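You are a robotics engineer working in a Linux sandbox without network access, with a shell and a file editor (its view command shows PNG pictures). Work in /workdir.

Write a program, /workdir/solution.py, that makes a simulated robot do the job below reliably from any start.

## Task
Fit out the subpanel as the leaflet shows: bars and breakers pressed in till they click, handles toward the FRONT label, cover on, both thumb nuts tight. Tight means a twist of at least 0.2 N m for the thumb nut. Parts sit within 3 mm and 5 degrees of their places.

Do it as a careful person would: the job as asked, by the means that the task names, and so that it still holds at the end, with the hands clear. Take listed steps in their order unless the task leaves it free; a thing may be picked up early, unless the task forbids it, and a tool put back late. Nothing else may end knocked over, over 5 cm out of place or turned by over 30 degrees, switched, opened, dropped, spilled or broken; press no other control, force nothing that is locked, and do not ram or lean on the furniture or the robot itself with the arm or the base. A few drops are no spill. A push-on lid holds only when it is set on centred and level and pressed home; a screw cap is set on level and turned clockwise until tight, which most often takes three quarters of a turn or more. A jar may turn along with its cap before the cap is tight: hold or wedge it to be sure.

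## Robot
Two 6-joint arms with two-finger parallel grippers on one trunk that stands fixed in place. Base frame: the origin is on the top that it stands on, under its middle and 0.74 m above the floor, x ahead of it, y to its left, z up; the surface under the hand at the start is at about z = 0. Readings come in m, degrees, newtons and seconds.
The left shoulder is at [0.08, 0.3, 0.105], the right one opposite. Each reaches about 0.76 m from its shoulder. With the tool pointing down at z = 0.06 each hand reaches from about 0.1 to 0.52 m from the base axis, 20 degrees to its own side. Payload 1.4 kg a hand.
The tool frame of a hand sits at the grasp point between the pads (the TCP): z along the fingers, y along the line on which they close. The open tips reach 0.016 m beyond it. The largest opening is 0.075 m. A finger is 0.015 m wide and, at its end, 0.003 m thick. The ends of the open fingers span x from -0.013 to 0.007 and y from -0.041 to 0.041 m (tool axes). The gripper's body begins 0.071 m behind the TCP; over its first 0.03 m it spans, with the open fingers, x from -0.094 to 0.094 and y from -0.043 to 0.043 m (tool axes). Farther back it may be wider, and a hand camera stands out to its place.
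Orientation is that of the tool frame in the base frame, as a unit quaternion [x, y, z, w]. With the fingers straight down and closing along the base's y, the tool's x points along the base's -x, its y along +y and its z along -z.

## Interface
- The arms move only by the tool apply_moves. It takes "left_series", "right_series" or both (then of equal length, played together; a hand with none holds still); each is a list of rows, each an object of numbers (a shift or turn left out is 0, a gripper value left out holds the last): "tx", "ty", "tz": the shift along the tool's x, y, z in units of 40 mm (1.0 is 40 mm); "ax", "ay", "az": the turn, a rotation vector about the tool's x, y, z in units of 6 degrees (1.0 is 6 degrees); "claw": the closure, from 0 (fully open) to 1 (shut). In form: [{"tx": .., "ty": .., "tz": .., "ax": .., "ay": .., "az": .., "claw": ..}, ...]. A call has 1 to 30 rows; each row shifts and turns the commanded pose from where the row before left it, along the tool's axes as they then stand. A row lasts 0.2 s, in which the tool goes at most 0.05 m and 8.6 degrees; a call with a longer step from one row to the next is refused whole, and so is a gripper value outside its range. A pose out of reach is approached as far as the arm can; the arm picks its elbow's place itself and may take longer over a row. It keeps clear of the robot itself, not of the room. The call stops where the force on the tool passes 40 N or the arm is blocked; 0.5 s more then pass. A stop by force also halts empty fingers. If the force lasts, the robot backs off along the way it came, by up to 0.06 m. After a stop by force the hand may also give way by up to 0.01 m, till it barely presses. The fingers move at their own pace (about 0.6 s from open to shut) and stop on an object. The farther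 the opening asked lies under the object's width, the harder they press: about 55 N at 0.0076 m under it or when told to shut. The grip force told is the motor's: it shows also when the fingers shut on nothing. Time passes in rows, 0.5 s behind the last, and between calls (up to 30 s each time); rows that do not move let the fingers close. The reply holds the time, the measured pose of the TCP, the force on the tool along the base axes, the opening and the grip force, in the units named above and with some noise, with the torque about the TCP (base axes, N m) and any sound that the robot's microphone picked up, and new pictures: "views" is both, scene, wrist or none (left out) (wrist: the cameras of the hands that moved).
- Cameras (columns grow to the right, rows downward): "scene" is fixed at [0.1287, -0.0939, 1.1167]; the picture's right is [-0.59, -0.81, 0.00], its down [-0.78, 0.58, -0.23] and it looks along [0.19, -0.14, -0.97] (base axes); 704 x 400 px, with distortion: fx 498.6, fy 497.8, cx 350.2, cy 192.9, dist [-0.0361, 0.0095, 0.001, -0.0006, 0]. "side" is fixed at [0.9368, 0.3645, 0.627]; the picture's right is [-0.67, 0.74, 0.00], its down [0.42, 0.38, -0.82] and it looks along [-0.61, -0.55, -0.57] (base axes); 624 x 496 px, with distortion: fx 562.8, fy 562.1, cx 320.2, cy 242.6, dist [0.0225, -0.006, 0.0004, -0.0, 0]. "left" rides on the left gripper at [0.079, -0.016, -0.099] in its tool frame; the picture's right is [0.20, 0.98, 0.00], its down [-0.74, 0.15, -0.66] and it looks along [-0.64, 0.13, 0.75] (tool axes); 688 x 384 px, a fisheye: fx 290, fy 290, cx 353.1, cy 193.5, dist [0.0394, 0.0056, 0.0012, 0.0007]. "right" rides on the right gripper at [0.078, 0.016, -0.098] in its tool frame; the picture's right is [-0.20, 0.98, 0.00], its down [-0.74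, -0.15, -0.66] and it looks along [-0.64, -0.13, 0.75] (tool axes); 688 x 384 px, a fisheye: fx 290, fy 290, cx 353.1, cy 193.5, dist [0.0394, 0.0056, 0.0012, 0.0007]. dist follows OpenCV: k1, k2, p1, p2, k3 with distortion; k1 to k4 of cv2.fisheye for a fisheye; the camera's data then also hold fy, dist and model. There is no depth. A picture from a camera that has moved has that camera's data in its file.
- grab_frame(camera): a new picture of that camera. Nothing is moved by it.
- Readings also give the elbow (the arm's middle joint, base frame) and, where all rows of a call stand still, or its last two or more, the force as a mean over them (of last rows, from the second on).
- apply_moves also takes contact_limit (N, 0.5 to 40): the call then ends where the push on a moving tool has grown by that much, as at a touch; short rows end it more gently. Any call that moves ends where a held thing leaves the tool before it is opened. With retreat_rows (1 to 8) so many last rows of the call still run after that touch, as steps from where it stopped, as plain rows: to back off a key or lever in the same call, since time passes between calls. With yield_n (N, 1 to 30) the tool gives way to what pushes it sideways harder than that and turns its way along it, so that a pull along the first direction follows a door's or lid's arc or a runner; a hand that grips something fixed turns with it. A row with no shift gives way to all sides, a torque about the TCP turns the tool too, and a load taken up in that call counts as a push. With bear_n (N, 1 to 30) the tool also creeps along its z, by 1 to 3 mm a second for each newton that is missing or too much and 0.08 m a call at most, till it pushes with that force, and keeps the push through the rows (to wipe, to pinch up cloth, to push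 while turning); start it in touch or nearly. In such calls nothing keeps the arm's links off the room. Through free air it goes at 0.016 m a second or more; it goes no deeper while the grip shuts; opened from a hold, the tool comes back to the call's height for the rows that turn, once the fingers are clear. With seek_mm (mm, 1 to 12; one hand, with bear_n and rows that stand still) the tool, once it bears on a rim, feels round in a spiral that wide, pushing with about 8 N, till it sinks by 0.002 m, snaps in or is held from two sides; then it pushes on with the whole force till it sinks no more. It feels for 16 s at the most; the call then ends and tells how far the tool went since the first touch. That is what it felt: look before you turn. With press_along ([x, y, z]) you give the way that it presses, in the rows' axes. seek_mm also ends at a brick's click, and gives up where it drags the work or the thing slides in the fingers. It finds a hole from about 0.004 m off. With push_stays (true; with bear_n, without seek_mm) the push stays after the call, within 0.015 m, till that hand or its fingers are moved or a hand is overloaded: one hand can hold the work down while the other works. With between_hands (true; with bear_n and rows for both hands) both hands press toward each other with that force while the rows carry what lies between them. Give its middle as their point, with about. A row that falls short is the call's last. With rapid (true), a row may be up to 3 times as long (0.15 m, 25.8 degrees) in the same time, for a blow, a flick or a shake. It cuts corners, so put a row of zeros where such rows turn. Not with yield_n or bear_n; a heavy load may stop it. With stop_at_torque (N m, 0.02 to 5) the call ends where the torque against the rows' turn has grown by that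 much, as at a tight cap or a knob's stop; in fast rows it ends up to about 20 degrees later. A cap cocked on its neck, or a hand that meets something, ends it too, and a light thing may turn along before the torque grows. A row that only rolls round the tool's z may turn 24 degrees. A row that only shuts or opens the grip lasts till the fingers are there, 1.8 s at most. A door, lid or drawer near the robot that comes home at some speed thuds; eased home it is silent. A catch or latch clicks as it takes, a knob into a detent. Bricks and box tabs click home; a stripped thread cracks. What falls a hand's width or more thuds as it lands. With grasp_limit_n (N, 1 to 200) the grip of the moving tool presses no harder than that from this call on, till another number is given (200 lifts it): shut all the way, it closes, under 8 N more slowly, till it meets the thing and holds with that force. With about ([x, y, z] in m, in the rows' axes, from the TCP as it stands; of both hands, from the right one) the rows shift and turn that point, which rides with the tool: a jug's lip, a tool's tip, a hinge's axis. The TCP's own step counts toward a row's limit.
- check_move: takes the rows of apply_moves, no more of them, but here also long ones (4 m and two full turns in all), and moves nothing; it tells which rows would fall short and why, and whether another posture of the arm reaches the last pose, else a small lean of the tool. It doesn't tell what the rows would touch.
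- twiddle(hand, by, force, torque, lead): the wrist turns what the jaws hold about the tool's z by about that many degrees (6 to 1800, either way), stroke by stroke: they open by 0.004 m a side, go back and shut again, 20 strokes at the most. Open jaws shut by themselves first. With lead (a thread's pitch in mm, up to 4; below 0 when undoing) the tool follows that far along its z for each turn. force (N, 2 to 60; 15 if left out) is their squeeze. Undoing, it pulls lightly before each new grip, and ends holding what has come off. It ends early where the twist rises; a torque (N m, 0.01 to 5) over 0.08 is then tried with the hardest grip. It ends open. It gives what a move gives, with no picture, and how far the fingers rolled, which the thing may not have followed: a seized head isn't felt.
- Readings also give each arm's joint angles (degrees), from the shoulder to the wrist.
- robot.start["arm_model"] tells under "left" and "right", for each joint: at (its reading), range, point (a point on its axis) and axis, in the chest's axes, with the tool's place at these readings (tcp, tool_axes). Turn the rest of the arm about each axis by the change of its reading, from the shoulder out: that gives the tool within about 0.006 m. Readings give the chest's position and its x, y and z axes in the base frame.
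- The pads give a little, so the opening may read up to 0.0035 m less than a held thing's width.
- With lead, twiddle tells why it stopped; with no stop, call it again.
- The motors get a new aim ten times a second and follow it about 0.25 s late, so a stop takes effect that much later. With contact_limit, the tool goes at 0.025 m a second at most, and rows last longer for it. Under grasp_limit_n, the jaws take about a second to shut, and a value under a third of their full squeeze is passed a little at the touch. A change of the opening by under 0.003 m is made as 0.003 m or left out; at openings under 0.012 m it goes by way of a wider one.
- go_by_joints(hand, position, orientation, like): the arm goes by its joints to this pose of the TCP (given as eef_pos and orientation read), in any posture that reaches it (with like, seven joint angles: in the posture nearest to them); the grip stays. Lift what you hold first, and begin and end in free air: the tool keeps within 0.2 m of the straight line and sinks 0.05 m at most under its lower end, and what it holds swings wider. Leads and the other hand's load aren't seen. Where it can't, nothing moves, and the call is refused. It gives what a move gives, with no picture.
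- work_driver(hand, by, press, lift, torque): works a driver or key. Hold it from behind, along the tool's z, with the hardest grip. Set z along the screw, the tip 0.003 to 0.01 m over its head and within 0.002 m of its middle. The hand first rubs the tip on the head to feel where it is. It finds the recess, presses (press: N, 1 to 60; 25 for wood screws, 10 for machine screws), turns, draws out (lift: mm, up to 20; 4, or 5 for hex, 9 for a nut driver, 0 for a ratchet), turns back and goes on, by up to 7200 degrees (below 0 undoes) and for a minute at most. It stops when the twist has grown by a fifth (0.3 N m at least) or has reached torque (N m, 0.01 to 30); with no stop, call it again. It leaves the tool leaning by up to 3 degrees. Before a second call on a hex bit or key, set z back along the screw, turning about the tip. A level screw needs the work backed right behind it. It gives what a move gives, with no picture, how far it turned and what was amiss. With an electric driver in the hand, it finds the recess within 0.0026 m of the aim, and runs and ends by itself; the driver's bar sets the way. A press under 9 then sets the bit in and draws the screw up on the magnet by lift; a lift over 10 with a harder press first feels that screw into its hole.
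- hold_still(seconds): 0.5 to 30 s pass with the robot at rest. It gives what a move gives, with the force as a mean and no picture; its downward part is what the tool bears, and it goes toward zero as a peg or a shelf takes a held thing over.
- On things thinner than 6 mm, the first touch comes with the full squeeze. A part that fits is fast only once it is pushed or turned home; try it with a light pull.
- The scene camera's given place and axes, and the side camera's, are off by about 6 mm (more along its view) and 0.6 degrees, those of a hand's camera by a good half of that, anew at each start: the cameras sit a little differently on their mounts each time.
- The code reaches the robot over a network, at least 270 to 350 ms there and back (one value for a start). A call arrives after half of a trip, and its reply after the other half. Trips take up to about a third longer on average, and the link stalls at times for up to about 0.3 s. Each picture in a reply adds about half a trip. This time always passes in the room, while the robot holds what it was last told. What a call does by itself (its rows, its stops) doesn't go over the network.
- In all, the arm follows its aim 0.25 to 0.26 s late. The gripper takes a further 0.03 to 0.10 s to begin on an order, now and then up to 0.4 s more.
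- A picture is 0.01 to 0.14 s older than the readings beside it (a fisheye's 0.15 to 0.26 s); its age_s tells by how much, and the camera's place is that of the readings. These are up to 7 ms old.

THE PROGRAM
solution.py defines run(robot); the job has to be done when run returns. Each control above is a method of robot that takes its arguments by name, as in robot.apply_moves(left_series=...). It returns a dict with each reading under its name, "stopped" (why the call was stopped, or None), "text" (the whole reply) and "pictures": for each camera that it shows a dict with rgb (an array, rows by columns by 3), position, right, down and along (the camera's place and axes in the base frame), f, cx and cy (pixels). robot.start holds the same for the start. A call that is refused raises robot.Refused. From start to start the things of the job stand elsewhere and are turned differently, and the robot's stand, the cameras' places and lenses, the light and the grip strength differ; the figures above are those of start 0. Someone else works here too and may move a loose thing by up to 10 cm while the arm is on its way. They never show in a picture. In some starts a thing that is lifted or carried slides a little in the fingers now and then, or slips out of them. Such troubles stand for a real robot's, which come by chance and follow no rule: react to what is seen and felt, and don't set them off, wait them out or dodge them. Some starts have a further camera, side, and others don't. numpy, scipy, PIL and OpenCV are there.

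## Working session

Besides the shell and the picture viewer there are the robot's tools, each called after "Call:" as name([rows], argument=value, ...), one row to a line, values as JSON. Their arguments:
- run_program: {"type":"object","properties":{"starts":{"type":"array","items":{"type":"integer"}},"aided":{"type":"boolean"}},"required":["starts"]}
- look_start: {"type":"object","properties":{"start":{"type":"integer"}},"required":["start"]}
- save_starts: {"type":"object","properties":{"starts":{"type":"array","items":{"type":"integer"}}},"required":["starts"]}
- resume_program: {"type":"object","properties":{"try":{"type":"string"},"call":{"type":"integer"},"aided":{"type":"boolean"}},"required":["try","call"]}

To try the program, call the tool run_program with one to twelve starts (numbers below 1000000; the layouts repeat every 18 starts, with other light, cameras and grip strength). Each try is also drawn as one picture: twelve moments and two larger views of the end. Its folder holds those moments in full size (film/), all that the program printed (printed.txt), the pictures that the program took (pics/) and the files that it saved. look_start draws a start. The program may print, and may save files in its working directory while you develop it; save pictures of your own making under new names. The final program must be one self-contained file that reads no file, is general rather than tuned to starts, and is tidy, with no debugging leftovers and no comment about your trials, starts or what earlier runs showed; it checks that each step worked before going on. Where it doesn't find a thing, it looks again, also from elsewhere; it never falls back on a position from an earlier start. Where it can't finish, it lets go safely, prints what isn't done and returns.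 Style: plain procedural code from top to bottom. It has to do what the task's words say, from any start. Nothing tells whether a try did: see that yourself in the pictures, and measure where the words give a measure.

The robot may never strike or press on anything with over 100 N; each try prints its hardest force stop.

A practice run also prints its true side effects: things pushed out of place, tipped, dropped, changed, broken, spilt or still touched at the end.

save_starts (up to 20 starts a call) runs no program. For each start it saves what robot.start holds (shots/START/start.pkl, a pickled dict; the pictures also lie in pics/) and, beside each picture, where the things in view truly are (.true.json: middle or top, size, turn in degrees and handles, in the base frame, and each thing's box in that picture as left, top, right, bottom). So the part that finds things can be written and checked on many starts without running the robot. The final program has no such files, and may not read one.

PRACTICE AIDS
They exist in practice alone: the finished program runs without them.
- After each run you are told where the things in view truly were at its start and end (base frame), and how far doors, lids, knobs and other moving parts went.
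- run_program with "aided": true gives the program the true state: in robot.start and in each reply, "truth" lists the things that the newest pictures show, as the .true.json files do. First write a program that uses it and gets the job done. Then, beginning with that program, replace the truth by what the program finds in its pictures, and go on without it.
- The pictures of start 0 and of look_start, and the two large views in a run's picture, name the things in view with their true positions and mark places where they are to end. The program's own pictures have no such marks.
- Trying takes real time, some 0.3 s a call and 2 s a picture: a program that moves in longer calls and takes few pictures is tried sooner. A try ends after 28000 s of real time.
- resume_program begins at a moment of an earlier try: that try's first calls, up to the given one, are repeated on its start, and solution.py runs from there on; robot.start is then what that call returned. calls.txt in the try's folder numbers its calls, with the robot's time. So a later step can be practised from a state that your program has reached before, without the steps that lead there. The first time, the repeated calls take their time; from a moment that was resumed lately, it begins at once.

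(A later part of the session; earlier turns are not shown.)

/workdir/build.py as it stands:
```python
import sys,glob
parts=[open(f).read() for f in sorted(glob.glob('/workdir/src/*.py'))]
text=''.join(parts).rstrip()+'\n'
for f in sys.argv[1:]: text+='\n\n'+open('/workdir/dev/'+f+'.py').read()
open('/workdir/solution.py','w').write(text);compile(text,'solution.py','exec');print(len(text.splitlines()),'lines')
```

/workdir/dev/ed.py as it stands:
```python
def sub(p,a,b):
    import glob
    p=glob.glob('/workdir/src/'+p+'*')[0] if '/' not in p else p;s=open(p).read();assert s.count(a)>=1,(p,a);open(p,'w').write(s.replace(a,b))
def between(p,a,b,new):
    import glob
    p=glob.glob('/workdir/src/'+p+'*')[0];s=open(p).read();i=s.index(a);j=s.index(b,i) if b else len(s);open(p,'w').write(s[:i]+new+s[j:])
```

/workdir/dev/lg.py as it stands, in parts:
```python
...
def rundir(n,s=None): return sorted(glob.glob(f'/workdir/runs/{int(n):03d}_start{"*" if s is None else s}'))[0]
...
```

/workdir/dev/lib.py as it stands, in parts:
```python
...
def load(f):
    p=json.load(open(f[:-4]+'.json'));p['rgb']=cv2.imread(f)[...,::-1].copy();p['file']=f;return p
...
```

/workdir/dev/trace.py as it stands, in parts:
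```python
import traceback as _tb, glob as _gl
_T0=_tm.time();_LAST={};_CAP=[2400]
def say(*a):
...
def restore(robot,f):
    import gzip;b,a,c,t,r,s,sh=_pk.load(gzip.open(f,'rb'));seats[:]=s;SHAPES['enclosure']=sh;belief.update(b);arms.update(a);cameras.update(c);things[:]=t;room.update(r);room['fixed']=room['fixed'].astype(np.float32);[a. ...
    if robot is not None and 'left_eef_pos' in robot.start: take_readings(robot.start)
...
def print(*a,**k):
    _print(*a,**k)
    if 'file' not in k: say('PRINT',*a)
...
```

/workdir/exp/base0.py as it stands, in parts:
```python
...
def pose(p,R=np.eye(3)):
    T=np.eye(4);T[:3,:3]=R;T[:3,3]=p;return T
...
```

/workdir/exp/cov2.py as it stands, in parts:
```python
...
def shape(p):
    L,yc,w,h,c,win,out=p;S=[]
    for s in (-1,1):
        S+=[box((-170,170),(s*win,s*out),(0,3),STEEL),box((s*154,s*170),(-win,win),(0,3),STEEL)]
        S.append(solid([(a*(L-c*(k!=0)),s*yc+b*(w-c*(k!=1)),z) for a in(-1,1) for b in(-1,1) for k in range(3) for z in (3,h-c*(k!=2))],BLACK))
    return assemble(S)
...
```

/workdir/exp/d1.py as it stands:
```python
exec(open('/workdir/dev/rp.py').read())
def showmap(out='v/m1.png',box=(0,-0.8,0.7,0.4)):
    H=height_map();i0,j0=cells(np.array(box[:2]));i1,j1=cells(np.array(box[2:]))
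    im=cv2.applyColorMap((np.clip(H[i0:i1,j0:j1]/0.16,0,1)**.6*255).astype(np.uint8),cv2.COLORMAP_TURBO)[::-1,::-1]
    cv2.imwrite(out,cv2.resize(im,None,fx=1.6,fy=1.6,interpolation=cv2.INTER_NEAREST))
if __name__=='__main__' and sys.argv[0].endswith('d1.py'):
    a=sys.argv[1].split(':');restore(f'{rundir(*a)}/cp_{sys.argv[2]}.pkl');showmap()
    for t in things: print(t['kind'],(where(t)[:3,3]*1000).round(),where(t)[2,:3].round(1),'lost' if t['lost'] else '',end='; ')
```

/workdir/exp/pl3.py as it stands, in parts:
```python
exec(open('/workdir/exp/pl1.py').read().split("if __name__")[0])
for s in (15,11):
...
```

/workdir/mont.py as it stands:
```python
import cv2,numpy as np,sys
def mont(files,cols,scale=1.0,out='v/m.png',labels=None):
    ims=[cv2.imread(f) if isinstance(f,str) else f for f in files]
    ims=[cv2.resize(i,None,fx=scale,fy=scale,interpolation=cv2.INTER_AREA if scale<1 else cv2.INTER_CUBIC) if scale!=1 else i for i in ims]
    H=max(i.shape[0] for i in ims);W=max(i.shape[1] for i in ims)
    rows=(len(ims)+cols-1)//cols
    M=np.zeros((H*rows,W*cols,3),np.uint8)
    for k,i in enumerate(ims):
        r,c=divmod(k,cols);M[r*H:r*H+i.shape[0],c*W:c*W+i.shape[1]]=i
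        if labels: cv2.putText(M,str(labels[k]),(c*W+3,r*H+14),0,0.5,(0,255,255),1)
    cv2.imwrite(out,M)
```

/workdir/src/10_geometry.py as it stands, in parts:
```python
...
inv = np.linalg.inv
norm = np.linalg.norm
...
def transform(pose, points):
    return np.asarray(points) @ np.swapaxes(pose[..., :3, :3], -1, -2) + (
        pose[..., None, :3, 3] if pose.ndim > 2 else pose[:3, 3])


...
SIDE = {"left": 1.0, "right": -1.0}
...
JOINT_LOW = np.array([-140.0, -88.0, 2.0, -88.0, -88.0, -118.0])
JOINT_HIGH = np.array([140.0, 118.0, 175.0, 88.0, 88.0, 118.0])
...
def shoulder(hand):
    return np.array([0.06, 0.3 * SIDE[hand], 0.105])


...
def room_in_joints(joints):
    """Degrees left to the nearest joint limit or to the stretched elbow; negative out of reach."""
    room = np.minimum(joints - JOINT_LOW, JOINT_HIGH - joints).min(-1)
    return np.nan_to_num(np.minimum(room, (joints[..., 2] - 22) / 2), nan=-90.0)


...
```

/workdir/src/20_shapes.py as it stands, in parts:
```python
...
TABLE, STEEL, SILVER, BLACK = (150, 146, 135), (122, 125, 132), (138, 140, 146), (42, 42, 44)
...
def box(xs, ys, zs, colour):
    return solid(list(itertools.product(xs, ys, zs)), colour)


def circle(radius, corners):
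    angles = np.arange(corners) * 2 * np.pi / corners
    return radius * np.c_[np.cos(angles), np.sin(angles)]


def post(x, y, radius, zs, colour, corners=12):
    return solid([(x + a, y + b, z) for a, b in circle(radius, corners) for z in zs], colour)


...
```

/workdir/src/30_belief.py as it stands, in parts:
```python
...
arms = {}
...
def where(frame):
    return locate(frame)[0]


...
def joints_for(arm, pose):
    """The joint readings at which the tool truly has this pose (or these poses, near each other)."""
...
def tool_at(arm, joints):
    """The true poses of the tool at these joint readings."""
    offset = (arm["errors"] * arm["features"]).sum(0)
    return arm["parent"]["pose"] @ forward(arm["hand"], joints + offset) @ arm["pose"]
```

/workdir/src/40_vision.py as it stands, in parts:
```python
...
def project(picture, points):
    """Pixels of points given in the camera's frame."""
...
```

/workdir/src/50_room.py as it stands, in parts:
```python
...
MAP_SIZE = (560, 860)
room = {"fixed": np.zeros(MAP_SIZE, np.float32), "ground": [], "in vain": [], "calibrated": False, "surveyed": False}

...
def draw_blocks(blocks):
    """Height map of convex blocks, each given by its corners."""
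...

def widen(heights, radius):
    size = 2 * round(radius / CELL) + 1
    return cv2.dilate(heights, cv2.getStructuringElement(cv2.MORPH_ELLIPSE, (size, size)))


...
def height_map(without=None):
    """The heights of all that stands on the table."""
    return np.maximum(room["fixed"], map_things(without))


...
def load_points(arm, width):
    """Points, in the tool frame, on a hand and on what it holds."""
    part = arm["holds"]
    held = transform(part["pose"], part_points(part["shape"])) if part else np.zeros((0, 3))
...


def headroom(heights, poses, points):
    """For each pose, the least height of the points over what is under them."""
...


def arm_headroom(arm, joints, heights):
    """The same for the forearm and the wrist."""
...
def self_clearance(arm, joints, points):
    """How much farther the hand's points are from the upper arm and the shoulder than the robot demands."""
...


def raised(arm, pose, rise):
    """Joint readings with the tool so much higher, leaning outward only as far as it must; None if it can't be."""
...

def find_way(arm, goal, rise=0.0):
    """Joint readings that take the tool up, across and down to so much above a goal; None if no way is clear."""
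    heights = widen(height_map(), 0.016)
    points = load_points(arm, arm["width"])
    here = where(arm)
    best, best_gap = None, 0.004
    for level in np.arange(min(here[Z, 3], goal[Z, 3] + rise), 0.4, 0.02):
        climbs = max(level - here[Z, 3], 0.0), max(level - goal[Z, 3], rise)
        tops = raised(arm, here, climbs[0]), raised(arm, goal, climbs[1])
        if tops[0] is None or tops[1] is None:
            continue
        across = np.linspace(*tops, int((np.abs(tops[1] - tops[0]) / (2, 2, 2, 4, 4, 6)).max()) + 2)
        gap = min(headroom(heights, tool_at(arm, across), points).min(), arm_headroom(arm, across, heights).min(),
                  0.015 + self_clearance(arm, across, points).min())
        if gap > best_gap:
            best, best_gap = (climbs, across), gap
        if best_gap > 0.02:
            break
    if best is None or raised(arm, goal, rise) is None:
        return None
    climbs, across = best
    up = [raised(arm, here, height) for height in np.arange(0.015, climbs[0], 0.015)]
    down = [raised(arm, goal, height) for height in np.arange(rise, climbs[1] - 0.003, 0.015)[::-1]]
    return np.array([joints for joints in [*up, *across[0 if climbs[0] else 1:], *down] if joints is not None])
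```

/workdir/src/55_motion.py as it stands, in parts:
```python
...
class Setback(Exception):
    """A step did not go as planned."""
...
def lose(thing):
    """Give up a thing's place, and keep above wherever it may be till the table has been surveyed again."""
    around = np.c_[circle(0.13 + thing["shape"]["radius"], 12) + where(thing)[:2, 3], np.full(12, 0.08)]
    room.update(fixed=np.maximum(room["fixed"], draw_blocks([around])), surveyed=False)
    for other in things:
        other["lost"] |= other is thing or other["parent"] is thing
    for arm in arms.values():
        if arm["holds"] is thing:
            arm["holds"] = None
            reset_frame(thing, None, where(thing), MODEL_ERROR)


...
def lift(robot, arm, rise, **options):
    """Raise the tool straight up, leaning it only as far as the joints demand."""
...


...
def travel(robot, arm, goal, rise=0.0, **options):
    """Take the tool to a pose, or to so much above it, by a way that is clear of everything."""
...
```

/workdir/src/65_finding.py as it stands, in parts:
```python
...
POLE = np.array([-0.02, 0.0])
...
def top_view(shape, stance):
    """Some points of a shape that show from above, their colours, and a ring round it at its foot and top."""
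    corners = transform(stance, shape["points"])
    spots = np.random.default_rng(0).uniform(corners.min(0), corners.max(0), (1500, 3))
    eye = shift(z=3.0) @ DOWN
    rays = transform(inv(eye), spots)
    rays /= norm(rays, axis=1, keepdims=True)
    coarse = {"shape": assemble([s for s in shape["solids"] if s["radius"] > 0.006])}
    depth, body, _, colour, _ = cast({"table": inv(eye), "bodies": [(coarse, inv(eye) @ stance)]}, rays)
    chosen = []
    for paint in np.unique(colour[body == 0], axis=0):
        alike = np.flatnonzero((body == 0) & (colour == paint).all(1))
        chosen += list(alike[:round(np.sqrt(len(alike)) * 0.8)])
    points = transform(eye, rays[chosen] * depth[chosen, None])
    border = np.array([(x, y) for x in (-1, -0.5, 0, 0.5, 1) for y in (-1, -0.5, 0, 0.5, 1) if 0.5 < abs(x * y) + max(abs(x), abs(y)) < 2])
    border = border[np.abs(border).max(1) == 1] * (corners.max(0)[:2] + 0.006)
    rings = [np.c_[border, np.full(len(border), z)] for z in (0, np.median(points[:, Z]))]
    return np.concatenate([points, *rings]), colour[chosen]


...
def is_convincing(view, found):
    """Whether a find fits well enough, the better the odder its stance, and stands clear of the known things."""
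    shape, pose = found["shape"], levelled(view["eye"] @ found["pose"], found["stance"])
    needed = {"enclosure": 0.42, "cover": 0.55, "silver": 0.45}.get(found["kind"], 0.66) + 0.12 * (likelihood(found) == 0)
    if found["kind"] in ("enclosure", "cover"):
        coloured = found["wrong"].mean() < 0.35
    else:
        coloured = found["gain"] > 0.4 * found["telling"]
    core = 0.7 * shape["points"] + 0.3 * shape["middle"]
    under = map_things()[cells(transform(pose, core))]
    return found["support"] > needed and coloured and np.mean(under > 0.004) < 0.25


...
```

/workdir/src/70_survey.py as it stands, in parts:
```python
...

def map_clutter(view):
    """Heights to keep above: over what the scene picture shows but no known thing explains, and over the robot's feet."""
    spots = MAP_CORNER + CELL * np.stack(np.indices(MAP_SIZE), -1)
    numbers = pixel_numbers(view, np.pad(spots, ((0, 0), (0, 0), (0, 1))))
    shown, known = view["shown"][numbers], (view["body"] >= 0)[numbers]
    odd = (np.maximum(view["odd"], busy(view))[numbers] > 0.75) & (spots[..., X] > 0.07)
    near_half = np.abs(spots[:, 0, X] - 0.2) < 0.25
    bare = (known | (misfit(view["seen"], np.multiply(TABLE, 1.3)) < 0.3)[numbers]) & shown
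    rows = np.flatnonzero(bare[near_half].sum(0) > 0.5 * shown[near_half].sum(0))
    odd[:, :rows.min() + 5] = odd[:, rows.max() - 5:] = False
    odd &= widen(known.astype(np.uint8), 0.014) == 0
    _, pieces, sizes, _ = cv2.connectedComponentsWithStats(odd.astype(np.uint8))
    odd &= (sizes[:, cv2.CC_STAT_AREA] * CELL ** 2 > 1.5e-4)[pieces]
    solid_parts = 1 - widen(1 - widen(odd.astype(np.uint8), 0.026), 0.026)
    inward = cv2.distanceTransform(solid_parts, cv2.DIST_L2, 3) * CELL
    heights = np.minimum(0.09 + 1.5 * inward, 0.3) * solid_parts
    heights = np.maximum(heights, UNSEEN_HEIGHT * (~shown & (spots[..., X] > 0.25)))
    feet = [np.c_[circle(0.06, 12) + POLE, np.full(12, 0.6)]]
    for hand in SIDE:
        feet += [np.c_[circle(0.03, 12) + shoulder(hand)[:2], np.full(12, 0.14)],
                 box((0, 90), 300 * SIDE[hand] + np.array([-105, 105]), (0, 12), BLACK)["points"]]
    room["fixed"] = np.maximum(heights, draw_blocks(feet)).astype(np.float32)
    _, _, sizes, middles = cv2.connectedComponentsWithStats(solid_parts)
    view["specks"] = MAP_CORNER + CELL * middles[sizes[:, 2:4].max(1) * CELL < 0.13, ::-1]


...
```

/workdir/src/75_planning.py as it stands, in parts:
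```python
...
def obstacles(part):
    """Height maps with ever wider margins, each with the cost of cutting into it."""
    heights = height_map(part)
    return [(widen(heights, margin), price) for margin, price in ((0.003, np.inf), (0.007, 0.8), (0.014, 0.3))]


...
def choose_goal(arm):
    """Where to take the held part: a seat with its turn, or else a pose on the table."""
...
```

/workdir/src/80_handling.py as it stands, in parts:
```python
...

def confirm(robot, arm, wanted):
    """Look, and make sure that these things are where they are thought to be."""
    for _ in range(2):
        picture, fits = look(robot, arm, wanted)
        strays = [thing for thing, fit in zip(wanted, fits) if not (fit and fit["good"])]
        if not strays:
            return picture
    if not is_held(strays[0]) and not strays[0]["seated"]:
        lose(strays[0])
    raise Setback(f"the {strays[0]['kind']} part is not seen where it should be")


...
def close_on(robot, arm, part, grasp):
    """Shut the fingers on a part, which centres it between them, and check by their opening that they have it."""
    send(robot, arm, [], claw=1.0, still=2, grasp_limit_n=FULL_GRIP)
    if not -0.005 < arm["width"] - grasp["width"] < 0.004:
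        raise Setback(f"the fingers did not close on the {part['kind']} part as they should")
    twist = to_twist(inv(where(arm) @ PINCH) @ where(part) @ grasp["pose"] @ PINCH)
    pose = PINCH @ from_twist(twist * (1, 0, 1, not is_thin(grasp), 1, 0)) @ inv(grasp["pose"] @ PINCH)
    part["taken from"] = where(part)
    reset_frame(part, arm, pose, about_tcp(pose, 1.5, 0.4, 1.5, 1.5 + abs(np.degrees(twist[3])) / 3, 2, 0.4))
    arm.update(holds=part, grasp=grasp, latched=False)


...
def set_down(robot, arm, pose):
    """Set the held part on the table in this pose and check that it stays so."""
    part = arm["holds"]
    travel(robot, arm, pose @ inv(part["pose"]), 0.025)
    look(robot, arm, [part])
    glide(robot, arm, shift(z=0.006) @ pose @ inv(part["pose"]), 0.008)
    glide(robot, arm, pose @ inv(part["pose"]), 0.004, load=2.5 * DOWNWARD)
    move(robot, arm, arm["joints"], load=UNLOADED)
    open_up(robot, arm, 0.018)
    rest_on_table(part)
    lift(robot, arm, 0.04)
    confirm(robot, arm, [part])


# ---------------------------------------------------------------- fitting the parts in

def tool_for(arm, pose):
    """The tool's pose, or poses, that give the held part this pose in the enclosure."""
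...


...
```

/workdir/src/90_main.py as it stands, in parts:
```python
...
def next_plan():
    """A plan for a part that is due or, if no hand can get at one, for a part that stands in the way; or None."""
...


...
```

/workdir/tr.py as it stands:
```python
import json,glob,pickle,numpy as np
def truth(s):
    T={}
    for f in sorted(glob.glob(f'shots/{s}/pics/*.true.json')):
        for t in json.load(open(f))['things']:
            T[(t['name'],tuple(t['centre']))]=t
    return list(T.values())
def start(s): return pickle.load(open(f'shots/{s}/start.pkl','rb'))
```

```bash
cd /workdir && cat > /tmp/e.py <<'E'
exec(open('/workdir/dev/ed.py').read())
between('50_','def find_way(',None,'''def swing(start, end):
    """Joint readings along the straight way between two of them."""
    return np.linspace(start, end, int((np.abs(end - start) / (2, 2, 2, 4, 4, 6)).max()) + 2)


def room_along(arm, way, heights, points):
    """The least room that the arm and its load have on a way."""
    return min(headroom(heights, tool_at(arm, way), points).min(), arm_headroom(arm, way, heights).min(),
               0.015 + self_clearance(arm, way, points).min())


def column(arm, pose, rise):
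    """Joint readings for the tool ever higher over a pose, from this rise on, as far as the joints allow."""
    steps = (raised(arm, pose, height) for height in np.arange(rise, 0.36, 0.015))
    return list(itertools.takewhile(lambda joints: joints is not None, steps))


def level_way(arm, up, down, heights, points):
    """A way up one column, straight across and down the other, as low as is safe; with the room on it."""
    levels = [tool_at(arm, np.array(steps))[:, Z, 3] for steps in (up, down)]
    best, best_room = None, -np.inf
    for level in np.arange(min(levels[0][0], levels[1][0]), 0.4, 0.015):
        i, j = (np.abs(steps - level).argmin() for steps in levels)
        across = swing(up[i], down[j])
        spare = room_along(arm, across, heights, points)
        if spare > best_room:
            best, best_room = [*up[:i], *across, *down[:j][::-1]], spare
        if best_room > 0.02:
            break
    return best, best_room


def detour(arm, up, down, heights, points):
    """The same by way of a posture aside, for where something tall is in the way."""
    middle = (up[0] + down[0]) / 2
    low, high = np.array([[middle[0] - 35, -25, 45, 20, -25, middle[5] - 40], [middle[0] + 35, 35, 115, 85, 25, middle[5] + 40]])
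    best, best_room = None, -np.inf
    for aside in np.clip(np.random.default_rng(0).uniform(low, high, (60, 6)), JOINT_LOW + 3, JOINT_HIGH - 3):
        if best_room < min(0.02, room_along(arm, aside[None], heights, points)):
            rooms = [[min(room_along(arm, swing(joints, aside), heights, points), 0.021) for joints in steps[::2]]
                     for steps in (up, down)]
            i, j = (2 * np.argmax(spares) for spares in rooms)
            if min(map(max, rooms)) > best_room:
                best = [*up[:i], *swing(up[i], aside), *swing(aside, down[j]), *down[:j][::-1]]
                best_room = min(map(max, rooms))
    return best, best_room


def find_way(arm, goal, rise=0.0):
    """Joint readings that take the tool up, across and down to so much above a goal; None if no way is clear."""
    up, down = column(arm, where(arm), 0.0), column(arm, goal, rise)
    heights, points = height_map(), load_points(arm, arm["width"])
    for margin, planner in itertools.product((0.016, 0.006), (level_way, detour)) if up and down else ():
        way, spare = planner(arm, up, down, widen(heights, margin), points)
        if spare > 0.004:
            return np.array(way[1:])
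    return None


''')
sub('75_','''    return [(widen(heights, margin), price) for margin, price in ((0.003, np.inf), (0.007, 0.8), (0.014, 0.3))]''',
'''    maps = [(widen(heights, margin), price) for margin, price in ((0.003, np.inf), (0.007, 0.8), (0.014, 0.3))]
    return maps + [(widen(heights * (heights > 0.2), 0.04), 2.0)]''')
sub('75_','''    chosen = []
    while len(chosen) < 30''','''    for spot in room["shunned"]:
        merits[norm(spots - spot, axis=1) < 0.04] = -1
    chosen = []
    while len(chosen) < 30''')
sub('50_','''room = {"fixed": np.zeros(MAP_SIZE, np.float32), "ground": [], "in vain": [], "calibrated": False, "surveyed": False}''',
'''room = {"fixed": np.zeros(MAP_SIZE, np.float32), "calibrated": False, "surveyed": False,
        "ground": [],  # places where things have been seen to stand
        "shunned": [],  # places where setting a part down has failed
        "in vain": [],  # places where a look found nothing
        "refuted": []}  # kinds and places of finds that a closer look did not bear out''')
sub('80_','''    part = arm["holds"]
    travel(robot, arm, pose @ inv(part["pose"]), 0.025)
''','''    part = arm["holds"]
    room["shunned"].append(pose[:2, 3])
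    travel(robot, arm, pose @ inv(part["pose"]), 0.025)
''')
sub('80_','''    lift(robot, arm, 0.04)
    confirm(robot, arm, [part])


# ---------------------------------------------------------------- fitting''','''    lift(robot, arm, 0.04)
    room["shunned"].pop()
    confirm(robot, arm, [part])


# ---------------------------------------------------------------- fitting''')
sub('80_','''        lose(strays[0])
    raise''','''        refute(strays[0])
    raise''')
sub('80_','''def confirm(robot, arm, wanted):''','''def refute(thing):
    """Give up a thing that is not as it seemed, and be slower to believe in its like at that place."""
    room["refuted"].append((thing["kind"], where(thing)[:2, 3]))
    lose(thing)


def confirm(robot, arm, wanted):''')
sub('80_','''< 0.004:
        raise Setback(f"the fingers did not close''','''< 0.004:
        refute(part)
        raise Setback(f"the fingers did not close''')
sub('65_','''    if found["kind"] in ("enclosure", "cover"):
        coloured''','''    needed += 0.05 * sum(kind == found["kind"] and norm(place - pose[:2, 3]) < 0.03 for kind, place in room["refuted"])
    if found["kind"] in ("enclosure", "cover"):
        coloured''')
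E
python /tmp/e.py; cat dev/ed.py; sed -i 's/_CAP=\[2400\]/_CAP=[4200]/' dev/trace.py; python build.py hooks trace
cat > exp/w2.py <<'E'
exec(open('/workdir/exp/d1.py').read().split("if __name__")[0])
import time
def why(spec,cp):
    a=spec.split(':');restore(f'{rundir(*a)}/cp_{cp}.pkl')
    arm=next((a for a in arms.values() if a['holds']),None)
    if arm:
        arm['grasp'].setdefault('steep',False)
        g=choose_goal(arm);part=arm['holds']
        goal=g['pose']@inv(part['pose']) if not g['seat'] else tool_for(arm,g['pose']);rise=.025 if not g['seat'] else .04
    else:
        p=next_plan();arm=p['arm'];goal=where(p['part'])@p['approach'];rise=.06
    here=where(arm);t=time.time();w=find_way(arm,goal,rise)
    print(spec,cp,arm['hand'],'here',(here[:3,3]*1000).round(),'goal',(goal[:3,3]*1000).round(),joints_for(arm,goal).round(),None if w is None else (len(w),tool_at(arm,w)[:,2,3].max().round(2)),round(time.time()-t,2))
for s in sys.argv[1:]: why(*s.split('@'))
E
export OMP_NUM_THREADS=1; python exp/w2.py 27:0@42 27:1@40 27:7@42 27:7@210 24:25@746 24:27@368 24:27@599; cat dev/lib.py | head -12; cat exp/pl1.py
```

```text
def sub(p,a,b):
    import glob
    p=glob.glob('/workdir/src/'+p+'*')[0] if '/' not in p else p;s=open(p).read();assert s.count(a)>=1,(p,a);open(p,'w').write(s.replace(a,b))
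def between(p,a,b,new):
    import glob
    p=glob.glob('/workdir/src/'+p+'*')[0];s=open(p).read();i=s.index(a);j=s.index(b,i) if b else len(s);open(p,'w').write(s[:i]+new+s[j:])
2310 lines
27:0 42 right here [ 462. -446.   48.] goal [194. 102.  21.] [ 86.  45.  75.  70. -28. -72.] (65, np.float64(0.2)) 0.05
27:1 40 right here [ 391. -111.   44.] goal [ 382. -468.   46.] [ -8.  22. 107.  52. -61.  93.] (46, np.float64(0.22)) 0.04
27:7 42 right here [ 451. -429.   45.] goal [ 124. -151.   19.] [115. -10. 149.  49. -23. -66.] (87, np.float64(0.25)) 0.05
27:7 210 right here [127. -15. 132.] goal [132. -17.  22.] [ 76.  26.  98.  65.  16. -50.] None 1.02
24:25 746 right here [232.   5. 149.] goal [145.  72.  59.] [ 84.  29.  82.  73. -26. 101.] (40, np.float64(0.6)) 0.13
24:27 368 right here [264. -74.  90.] goal [ 245. -251.   60.] [ 26. -11. 130.  61.   0. -65.] (10, np.float64(0.12)) 0.03
24:27 599 right here [-192. -597.  199.] goal [ 385. -289.   59.] [ -1.  14. 103.  61.  20. -87.] (66, np.float64(0.2)) 0.03
import sys,glob,json,pickle,time,os
sys.path.insert(0,'/workdir')
for _f in sorted(glob.glob('/workdir/src/*.py')): exec(compile(open(_f).read(),_f,'exec'))
np.set_printoptions(precision=3,suppress=True,linewidth=170)
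from mont import mont
from tr import truth,start
def load(f):
    p=json.load(open(f[:-4]+'.json'));p['rgb']=cv2.imread(f)[...,::-1].copy();p['file']=f;return p
def mm(T): t=to_twist(T);return np.r_[t[:3]*1000,np.degrees(t[3:])].round(2)
def kind_of(t):
    n=t['name']
    return n.split()[0] if 'breaker' in n or 'bar' in n else 'enclosure' if 'enclosure' in n else 'cover' if 'cover' in n else 'nut' if 'nut' in n else None
exec(open('/workdir/dev/lib.py').read())
import os
def setup(s):
    S=start(s);set_up(S);seats[:]=list_seats();room['ground']=[]
    for t in truth(s):
        k=kind_of(t)
        if not k: continue
        if t['tilt']>45:
            st=STANCES[k][1+(s+len(things))%2 if k in PAINT else 1];T=shift(*t['centre'][:2])@spin(Z,t['yaw'])@st
        else: T=tpose(t)
        things.append(new_frame(None,T,on_table(T,3,2),kind=k,shape=SHAPES[k],lost=False,seated=False,failures=[]));room['ground'].append(T[:2,3])
    pic=S['pictures']['scene'];
    for h,a in arms.items(): a['joints']=parked_joints(a)
    feet=[np.c_[circle(0.06, 12) + POLE, np.full(12, 0.6)]]
    for hand in SIDE: feet+=[np.c_[circle(0.03, 12) + shoulder(hand)[:2], np.full(12, 0.14)],box((0, 90), 300 * SIDE[hand] + np.array([-105, 105]), (0, 12), BLACK)["points"]]
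    for t in truth(s):
        if not kind_of(t): feet.append(transform(shift(*t['centre'])@spin(Z,t['yaw']),np.array(list(itertools.product(*[(-x/2,x/2) for x in t['size']])))))
    room['fixed']=draw_blocks(feet)
def stance_of(p): return int(np.argmax([st[2,:3]@where(p)[2,:3] for st in STANCES[p['kind']]]))
if __name__=='__main__':
  for s in map(int,sys.argv[1:]):
    setup(s);t0=time.time();out=[];E=enclosure();C=[t for t in things if t['kind']=='cover'][0]
    for n in range(60):
        step=min([q['step'] for q in seats if not q['done']],default=None);kinds={q['kind'] for q in seats if q['step']==step}
        parts=[t for t in things if t['kind'] in kinds and not t['seated']]
        if not parts: break
        plan=choose_plan(parts)
        if not plan: out.append('STUCK '+str([(p['kind'],stance_of(p),where(p)[:2,3]) for p in parts]));break
        p,a,g=plan['part'],plan['arm'],plan['grasp'];st=stance_of(p);tool=where(p)@g['pose'];a['joints']=joints_for(a,tool)
        for o in arms.values():
            if o is not a: o['joints']=parked_joints(o)
        a['holds']=p;reset_frame(p,a,inv(g['pose']),MODEL_ERROR);p['taken from']=tool@inv(g['pose']);goal=choose_goal(a);a['holds']=None
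        if goal['seat']: reset_frame(p,E,goal['seat']['pose']@goal['turn'],MODEL_ERROR);p['seated']=True;goal['seat'].update(part=p,done=True)
        else: reset_frame(p,None,goal['pose'],MODEL_ERROR)
        out.append(f"{p['kind'][:2]}{st}{a['hand'][0].upper()}{'' if goal['seat'] else '>%d'%stance_of(p)}:{plan['cost']:.1f}")
    print(s,len(out),round(time.time()-t0),'cover yaw',round(np.degrees(np.arctan2(*(inv(where(E))@where(C))[[1,0],0]))),' '.join(out),flush=True)
```

```bash
cd /workdir && python -c "
from mont import mont
import cv2,numpy as np
a=cv2.imread('start0/pics/000_side.png');b=cv2.imread('start0/pics/000_scene.png')
h=max(a.shape[0],b.shape[0]);im=np.zeros((h,a.shape[1]+b.shape[1],3),np.uint8);im[:a.shape[0],:a.shape[1]]=a;im[:b.shape[0],a.shape[1]:]=b;cv2.imwrite('v/m1.png',im)"
```

```text
(no output)
```

View /workdir/v/m1.png

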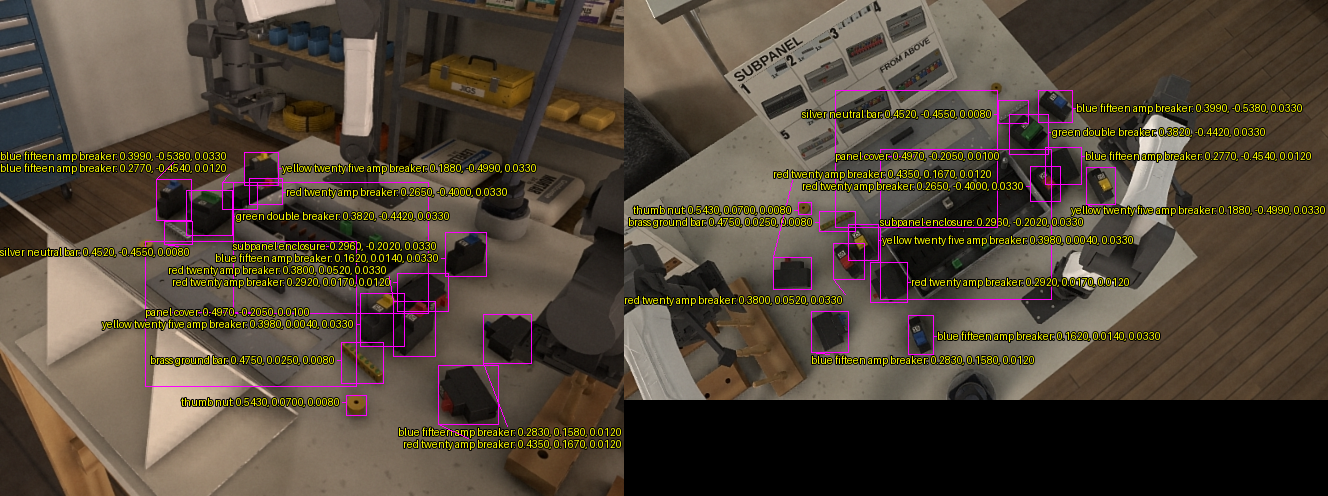

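```bash
cd /workdir && python -c "
import cv2,numpy as np,glob
ims=[]
for s in range(18):
    f=glob.glob(f'shots/{s}/pics/*side.png')
    if f: ims.append(cv2.resize(cv2.imread(f[0]),None,fx=.75,fy=.75))
print([i.shape for i in ims])
ims=[cv2.resize(i,(468,372)) for i in ims[:6]]
cv2.imwrite('v/m1.png',np.vstack([np.hstack(ims[:3]),np.hstack(ims[3:6])]))"
```

```text
[(372, 468, 3), (372, 468, 3), (372, 468, 3), (372, 468, 3), (372, 468, 3), (372, 468, 3), (372, 468, 3), (372, 468, 3), (372, 468, 3), (372, 468, 3), (372, 468, 3), (372, 468, 3), (372, 468, 3), (372, 468, 3), (372, 468, 3), (372, 468, 3), (372, 468, 3), (372, 468, 3)]
```

View /workdir/v/m1.png

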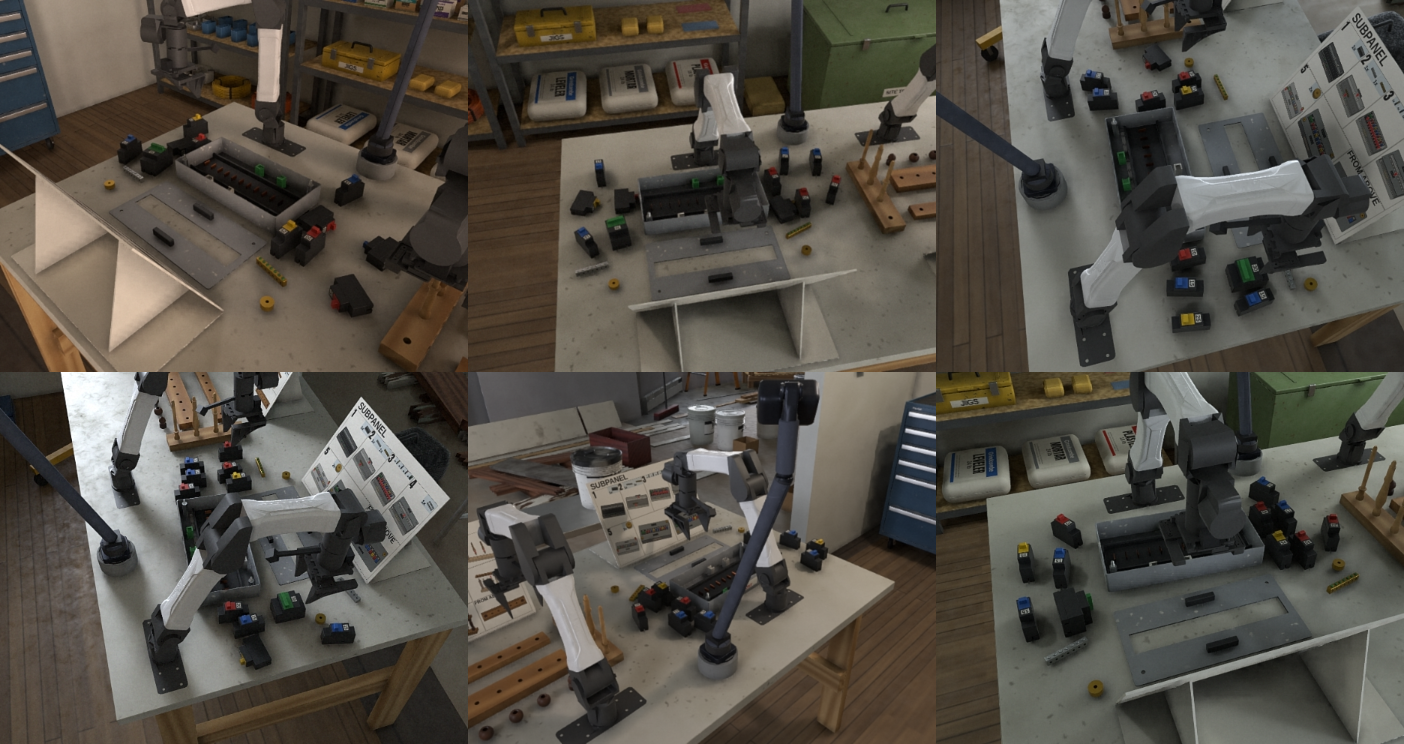

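```bash
cd /workdir && cat > /tmp/p.py <<'E'
exec(open('/workdir/dev/lib.py').read())
ims=[]
for s in (0,1,2,3,4,7,9,12):
    p=load(glob.glob(f'shots/{s}/pics/*side.png')[0]);im=cv2.resize(p['rgb'][...,::-1],None,fx=1,fy=1).copy()
    T=np.eye(4);T[:3,:3]=np.array([p['right'],p['down'],p['along']]).T;T[:3,3]=p['position']
    for r,zs in ((.055,(0,.1)),(.028,(.1,.2,.3))):
        for z in zs:
            px=project(p,transform(inv(T),np.c_[circle(r,24)+POLE,np.full(24,z)]));cv2.polylines(im,[px.round().astype(np.int32)],True,(0,255,0),1)
    c=project(p,transform(inv(T),[[*POLE,.12]]))[0].astype(int)
    im=cv2.copyMakeBorder(im,200,200,200,200,cv2.BORDER_CONSTANT);c=np.clip(c,0,(623,495))+200
    ims.append(im[c[1]-130:c[1]+130,c[0]-110:c[0]+110])
cv2.imwrite('v/m1.png',np.vstack([np.hstack(ims[:4]),np.hstack(ims[4:])]))
E
python /tmp/p.py
```

```text
(no output)
```

View /workdir/v/m1.png

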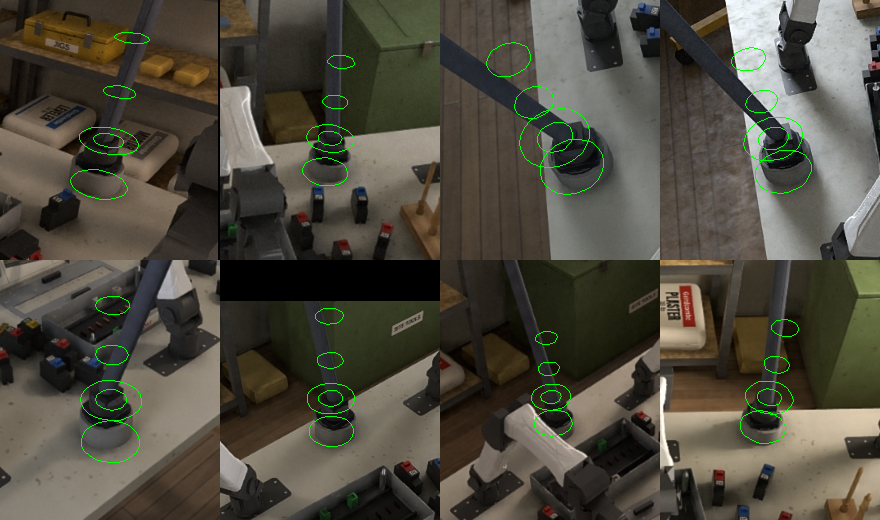

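```bash
cd /workdir && cat > /tmp/e.py <<'E'
exec(open('/workdir/dev/ed.py').read())
sub('70_','''    feet = [np.c_[circle(0.06, 12) + POLE, np.full(12, 0.6)]]
    for hand in SIDE:
        feet += [np.c_[circle(0.03, 12) + shoulder(hand)[:2], np.full(12, 0.14)],
                 box((0, 90), 300 * SIDE[hand] + np.array([-105, 105]), (0, 12), BLACK)["points"]]
    room["fixed"] = np.maximum(heights, draw_blocks(feet)).astype(np.float32)
''','''    room["fixed"] = np.maximum(heights, map_feet()).astype(np.float32)
''')
sub('70_','''def map_clutter(view):
    """Heights to keep above: over what the scene picture shows but no known thing explains, and over the robot's feet."""''',
'''def map_feet():
    """The heights of the robot's own fixed parts: the camera's mast and the arms' feet."""
    feet = [post(POLE, 0.058, 0.11), post(POLE - (0.01, 0), 0.03, 0.6)]
    for hand in SIDE:
        feet += [post(shoulder(hand)[:2], 0.03, 0.14),
                 box((0, 90), 300 * SIDE[hand] + np.array([-105, 105]), (0, 12), BLACK)["points"]]
    return draw_blocks(feet)


def map_clutter(view):
    """Heights to keep above: over what the scene picture shows but no known thing explains."""''')
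sub('50_','''def widen(''','''def post(place, radius, height):
    """The corners of a round block."""
    return np.c_[circle(radius, 12) + place, np.full(12, height)]


def widen(''')
sub('55_','''    around = np.c_[circle(0.13 + thing["shape"]["radius"], 12) + where(thing)[:2, 3], np.full(12, 0.08)]
''','''    around = post(where(thing)[:2, 3], 0.13 + thing["shape"]["radius"], 0.08)
''')
sub('50_','''    low, high = np.array([[middle[0] - 35, -25, 45, 20, -25, middle[5] - 40], [middle[0] + 35, 35, 115, 85, 25, middle[5] + 40]])
    best, best_room = None, -np.inf
    for aside in np.clip(np.random.default_rng(0).uniform(low, high, (60, 6)), JOINT_LOW + 3, JOINT_HIGH - 3):
        if best_room''','''    middle[1:5] = 5, 90, 55, 0
    asides = middle + np.random.default_rng(0).uniform(-1, 1, (100, 6)) * (35, 30, 35, 30, 25, 40)
    best, best_room = None, -np.inf
    for aside in asides[(room_in_joints(asides) > 3) & (tool_at(arm, asides)[:, Z, 3] < 0.35)]:
        if best_room''')
s=open('/workdir/exp/pl1.py').read()
s=s.replace("feet=[np.c_[circle(0.06, 12) + POLE, np.full(12, 0.6)]]\n","feet=[]\n").replace("room['fixed']=draw_blocks(feet)","room['fixed']=np.maximum(draw_blocks(feet),map_feet())")
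open('/workdir/exp/pl1.py','w').write(s)
E
python /tmp/e.py; python build.py hooks trace; export OMP_NUM_THREADS=1; (python exp/pl1.py 0 1 2 3 4 5 6 7 8 > /tmp/a.txt 2>&1 &) ; python exp/pl1.py 9 10 11 12 13 14 15 16 17 > /tmp/b.txt 2>&1; sleep 20; cat /tmp/a.txt /tmp/b.txt | sed 's/:[0-9.]*//g' | cut -c1-260
```

```text
2321 lines
0 23 48 cover yaw 0 si0R br0L>0 br0R bl0R bl0R re0R ye0R ye0R re0R gr0R>0 gr0R bl1L>0 bl0R re2L>0 re0R bl2R>2 bl2R>0 bl0R re2L>2 re2L>0 re0R co0R nu0L
1 20 31 cover yaw 0 si0R br0R re0R re0R gr0R bl0R re0R bl0R bl0R bl0R>0 bl0R ye2L>0 ye0R ye2R>0 ye0R re2R>2 re2R>0 re0R co0R nu0R
2 20 21 cover yaw 0 br0L si0R ye0R re0R bl0R bl0R re0L re0L ye0L bl0R>0 bl0R gr0R>0 gr0L bl0R>0 bl0L re2L>2 re2R>0 re0R co0R nu0L
3 23 34 cover yaw 0 br0L si1R>4 si4R>0 si0R re0R bl0R bl0R re0L re0L bl0L ye0L>0 ye0R gr0R>0 gr0L re0L>0 re0R bl0L>0 bl0R ye2R>2 ye2R>0 ye0R co0R nu0L
4 17 11 cover yaw 0 si0R br1R>4 br4L>0 br0R bl0R re0R re0R ye0R re0R bl0R bl0R ye0R re0R bl0R gr0R co0R nu0R
5 17 14 cover yaw 0 br0R si0R re0R bl0R re0R re0R bl0R ye0R ye0R bl0R bl0R re0R>0 re0R gr2R>0 gr0R co0R nu0R
6 18 18 cover yaw 0 br0R si0R re0R bl0R bl0R gr0R ye0R bl0R re0R re0R ye0R>0 ye0R bl0L>0 bl0R re0L>0 re0R co0R nu0R
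7 24 47 cover yaw 0 si0R br1R>4 br4R>0 br0R re0R ye0R re0R bl0R gr0R bl0R bl0L>0 bl0R re0L>0 re0R re0L>0 re0R ye2R>0 ye0R bl2R>2 bl2R>0 bl0R co0R nu0R>0 nu0R
9 19 18 cover yaw 0 br0L si0R re0R bl0R bl0R re0L bl0L re0L ye0L re0L>0 re0R gr0R>0 gr0L bl2L>0 bl0R ye2R>0 ye0R co0R nu0L
10 18 21 cover yaw 0 br0R si0R ye0R re0R re0R bl0R bl0R re0R bl0R gr0R re0R>0 re0R bl1R>0 bl0R ye1L>0 ye0R co0R nu0R
11 19 24 cover yaw 0 si0R br0R re0R re0R re0R ye0R ye0R bl0R re0R bl0R gr0R>0 gr0R bl2R>0 bl0R bl1R>1 bl1R>0 bl0R co0R nu0R
12 19 17 cover yaw 0 br0R si1R>1 si1R>4 si4L>0 si0R ye0R re0R bl0R bl0R bl0R re0R re0R ye0R gr0R re0R bl0R>0 bl0R co0R nu0R
13 20 26 cover yaw 0 br0L si0R ye0R re0R bl0R re0L re0L bl0L bl0R>0 bl0R bl0R>0 bl0R gr0R>0 gr0L re0L>0 re0R ye0L>0 ye0R co0R nu0L
14 21 39 cover yaw 0 si0R br0L re0L bl0R re0R re0L bl0L ye0L>0 ye0R bl0R gr0R>0 gr0L re0L>0 re0R bl1R>0 bl0R ye1R>1 ye1R>0 ye0R co0R nu0L
15 19 23 cover yaw 0 si0R br0L bl0R re0R ye0R re0R bl0R ye0R bl0R re0R gr0R>0 gr0R re1L>0 re0R bl2R>2 bl2R>0 bl0R co0R nu0R
16 18 22 cover yaw 0 si0R br0R ye0R re0R bl0R re0R ye0R bl0R re0R gr0R bl0R>0 bl0R re0L>0 re0R bl1R>0 bl0R co0R nu0R
17 20 28 cover yaw 0 si0R br0R bl0R re0R ye0R bl0R bl0R ye0R re0R>0 re0R bl0R>0 bl0R re0R re0L>0 re0R gr2R>2 gr2R>0 gr0R co0R nu0L
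```

```bash
cd /workdir && tail -1 /tmp/a.txt | sed 's/:[0-9.]*//g' | cut -c1-200; free -m | head -2
```

```text
7 24 47 cover yaw 0 si0R br1R>4 br4R>0 br0R re0R ye0R re0R bl0R gr0R bl0R bl0L>0 bl0R re0L>0 re0R re0L>0 re0R ye2R>0 ye0R bl2R>2 bl2R>0 bl0R co0R nu0R>0 nu0R
               total        used        free      shared  buff/cache   available
Mem:            3984         374        3499          13         342        3610
```

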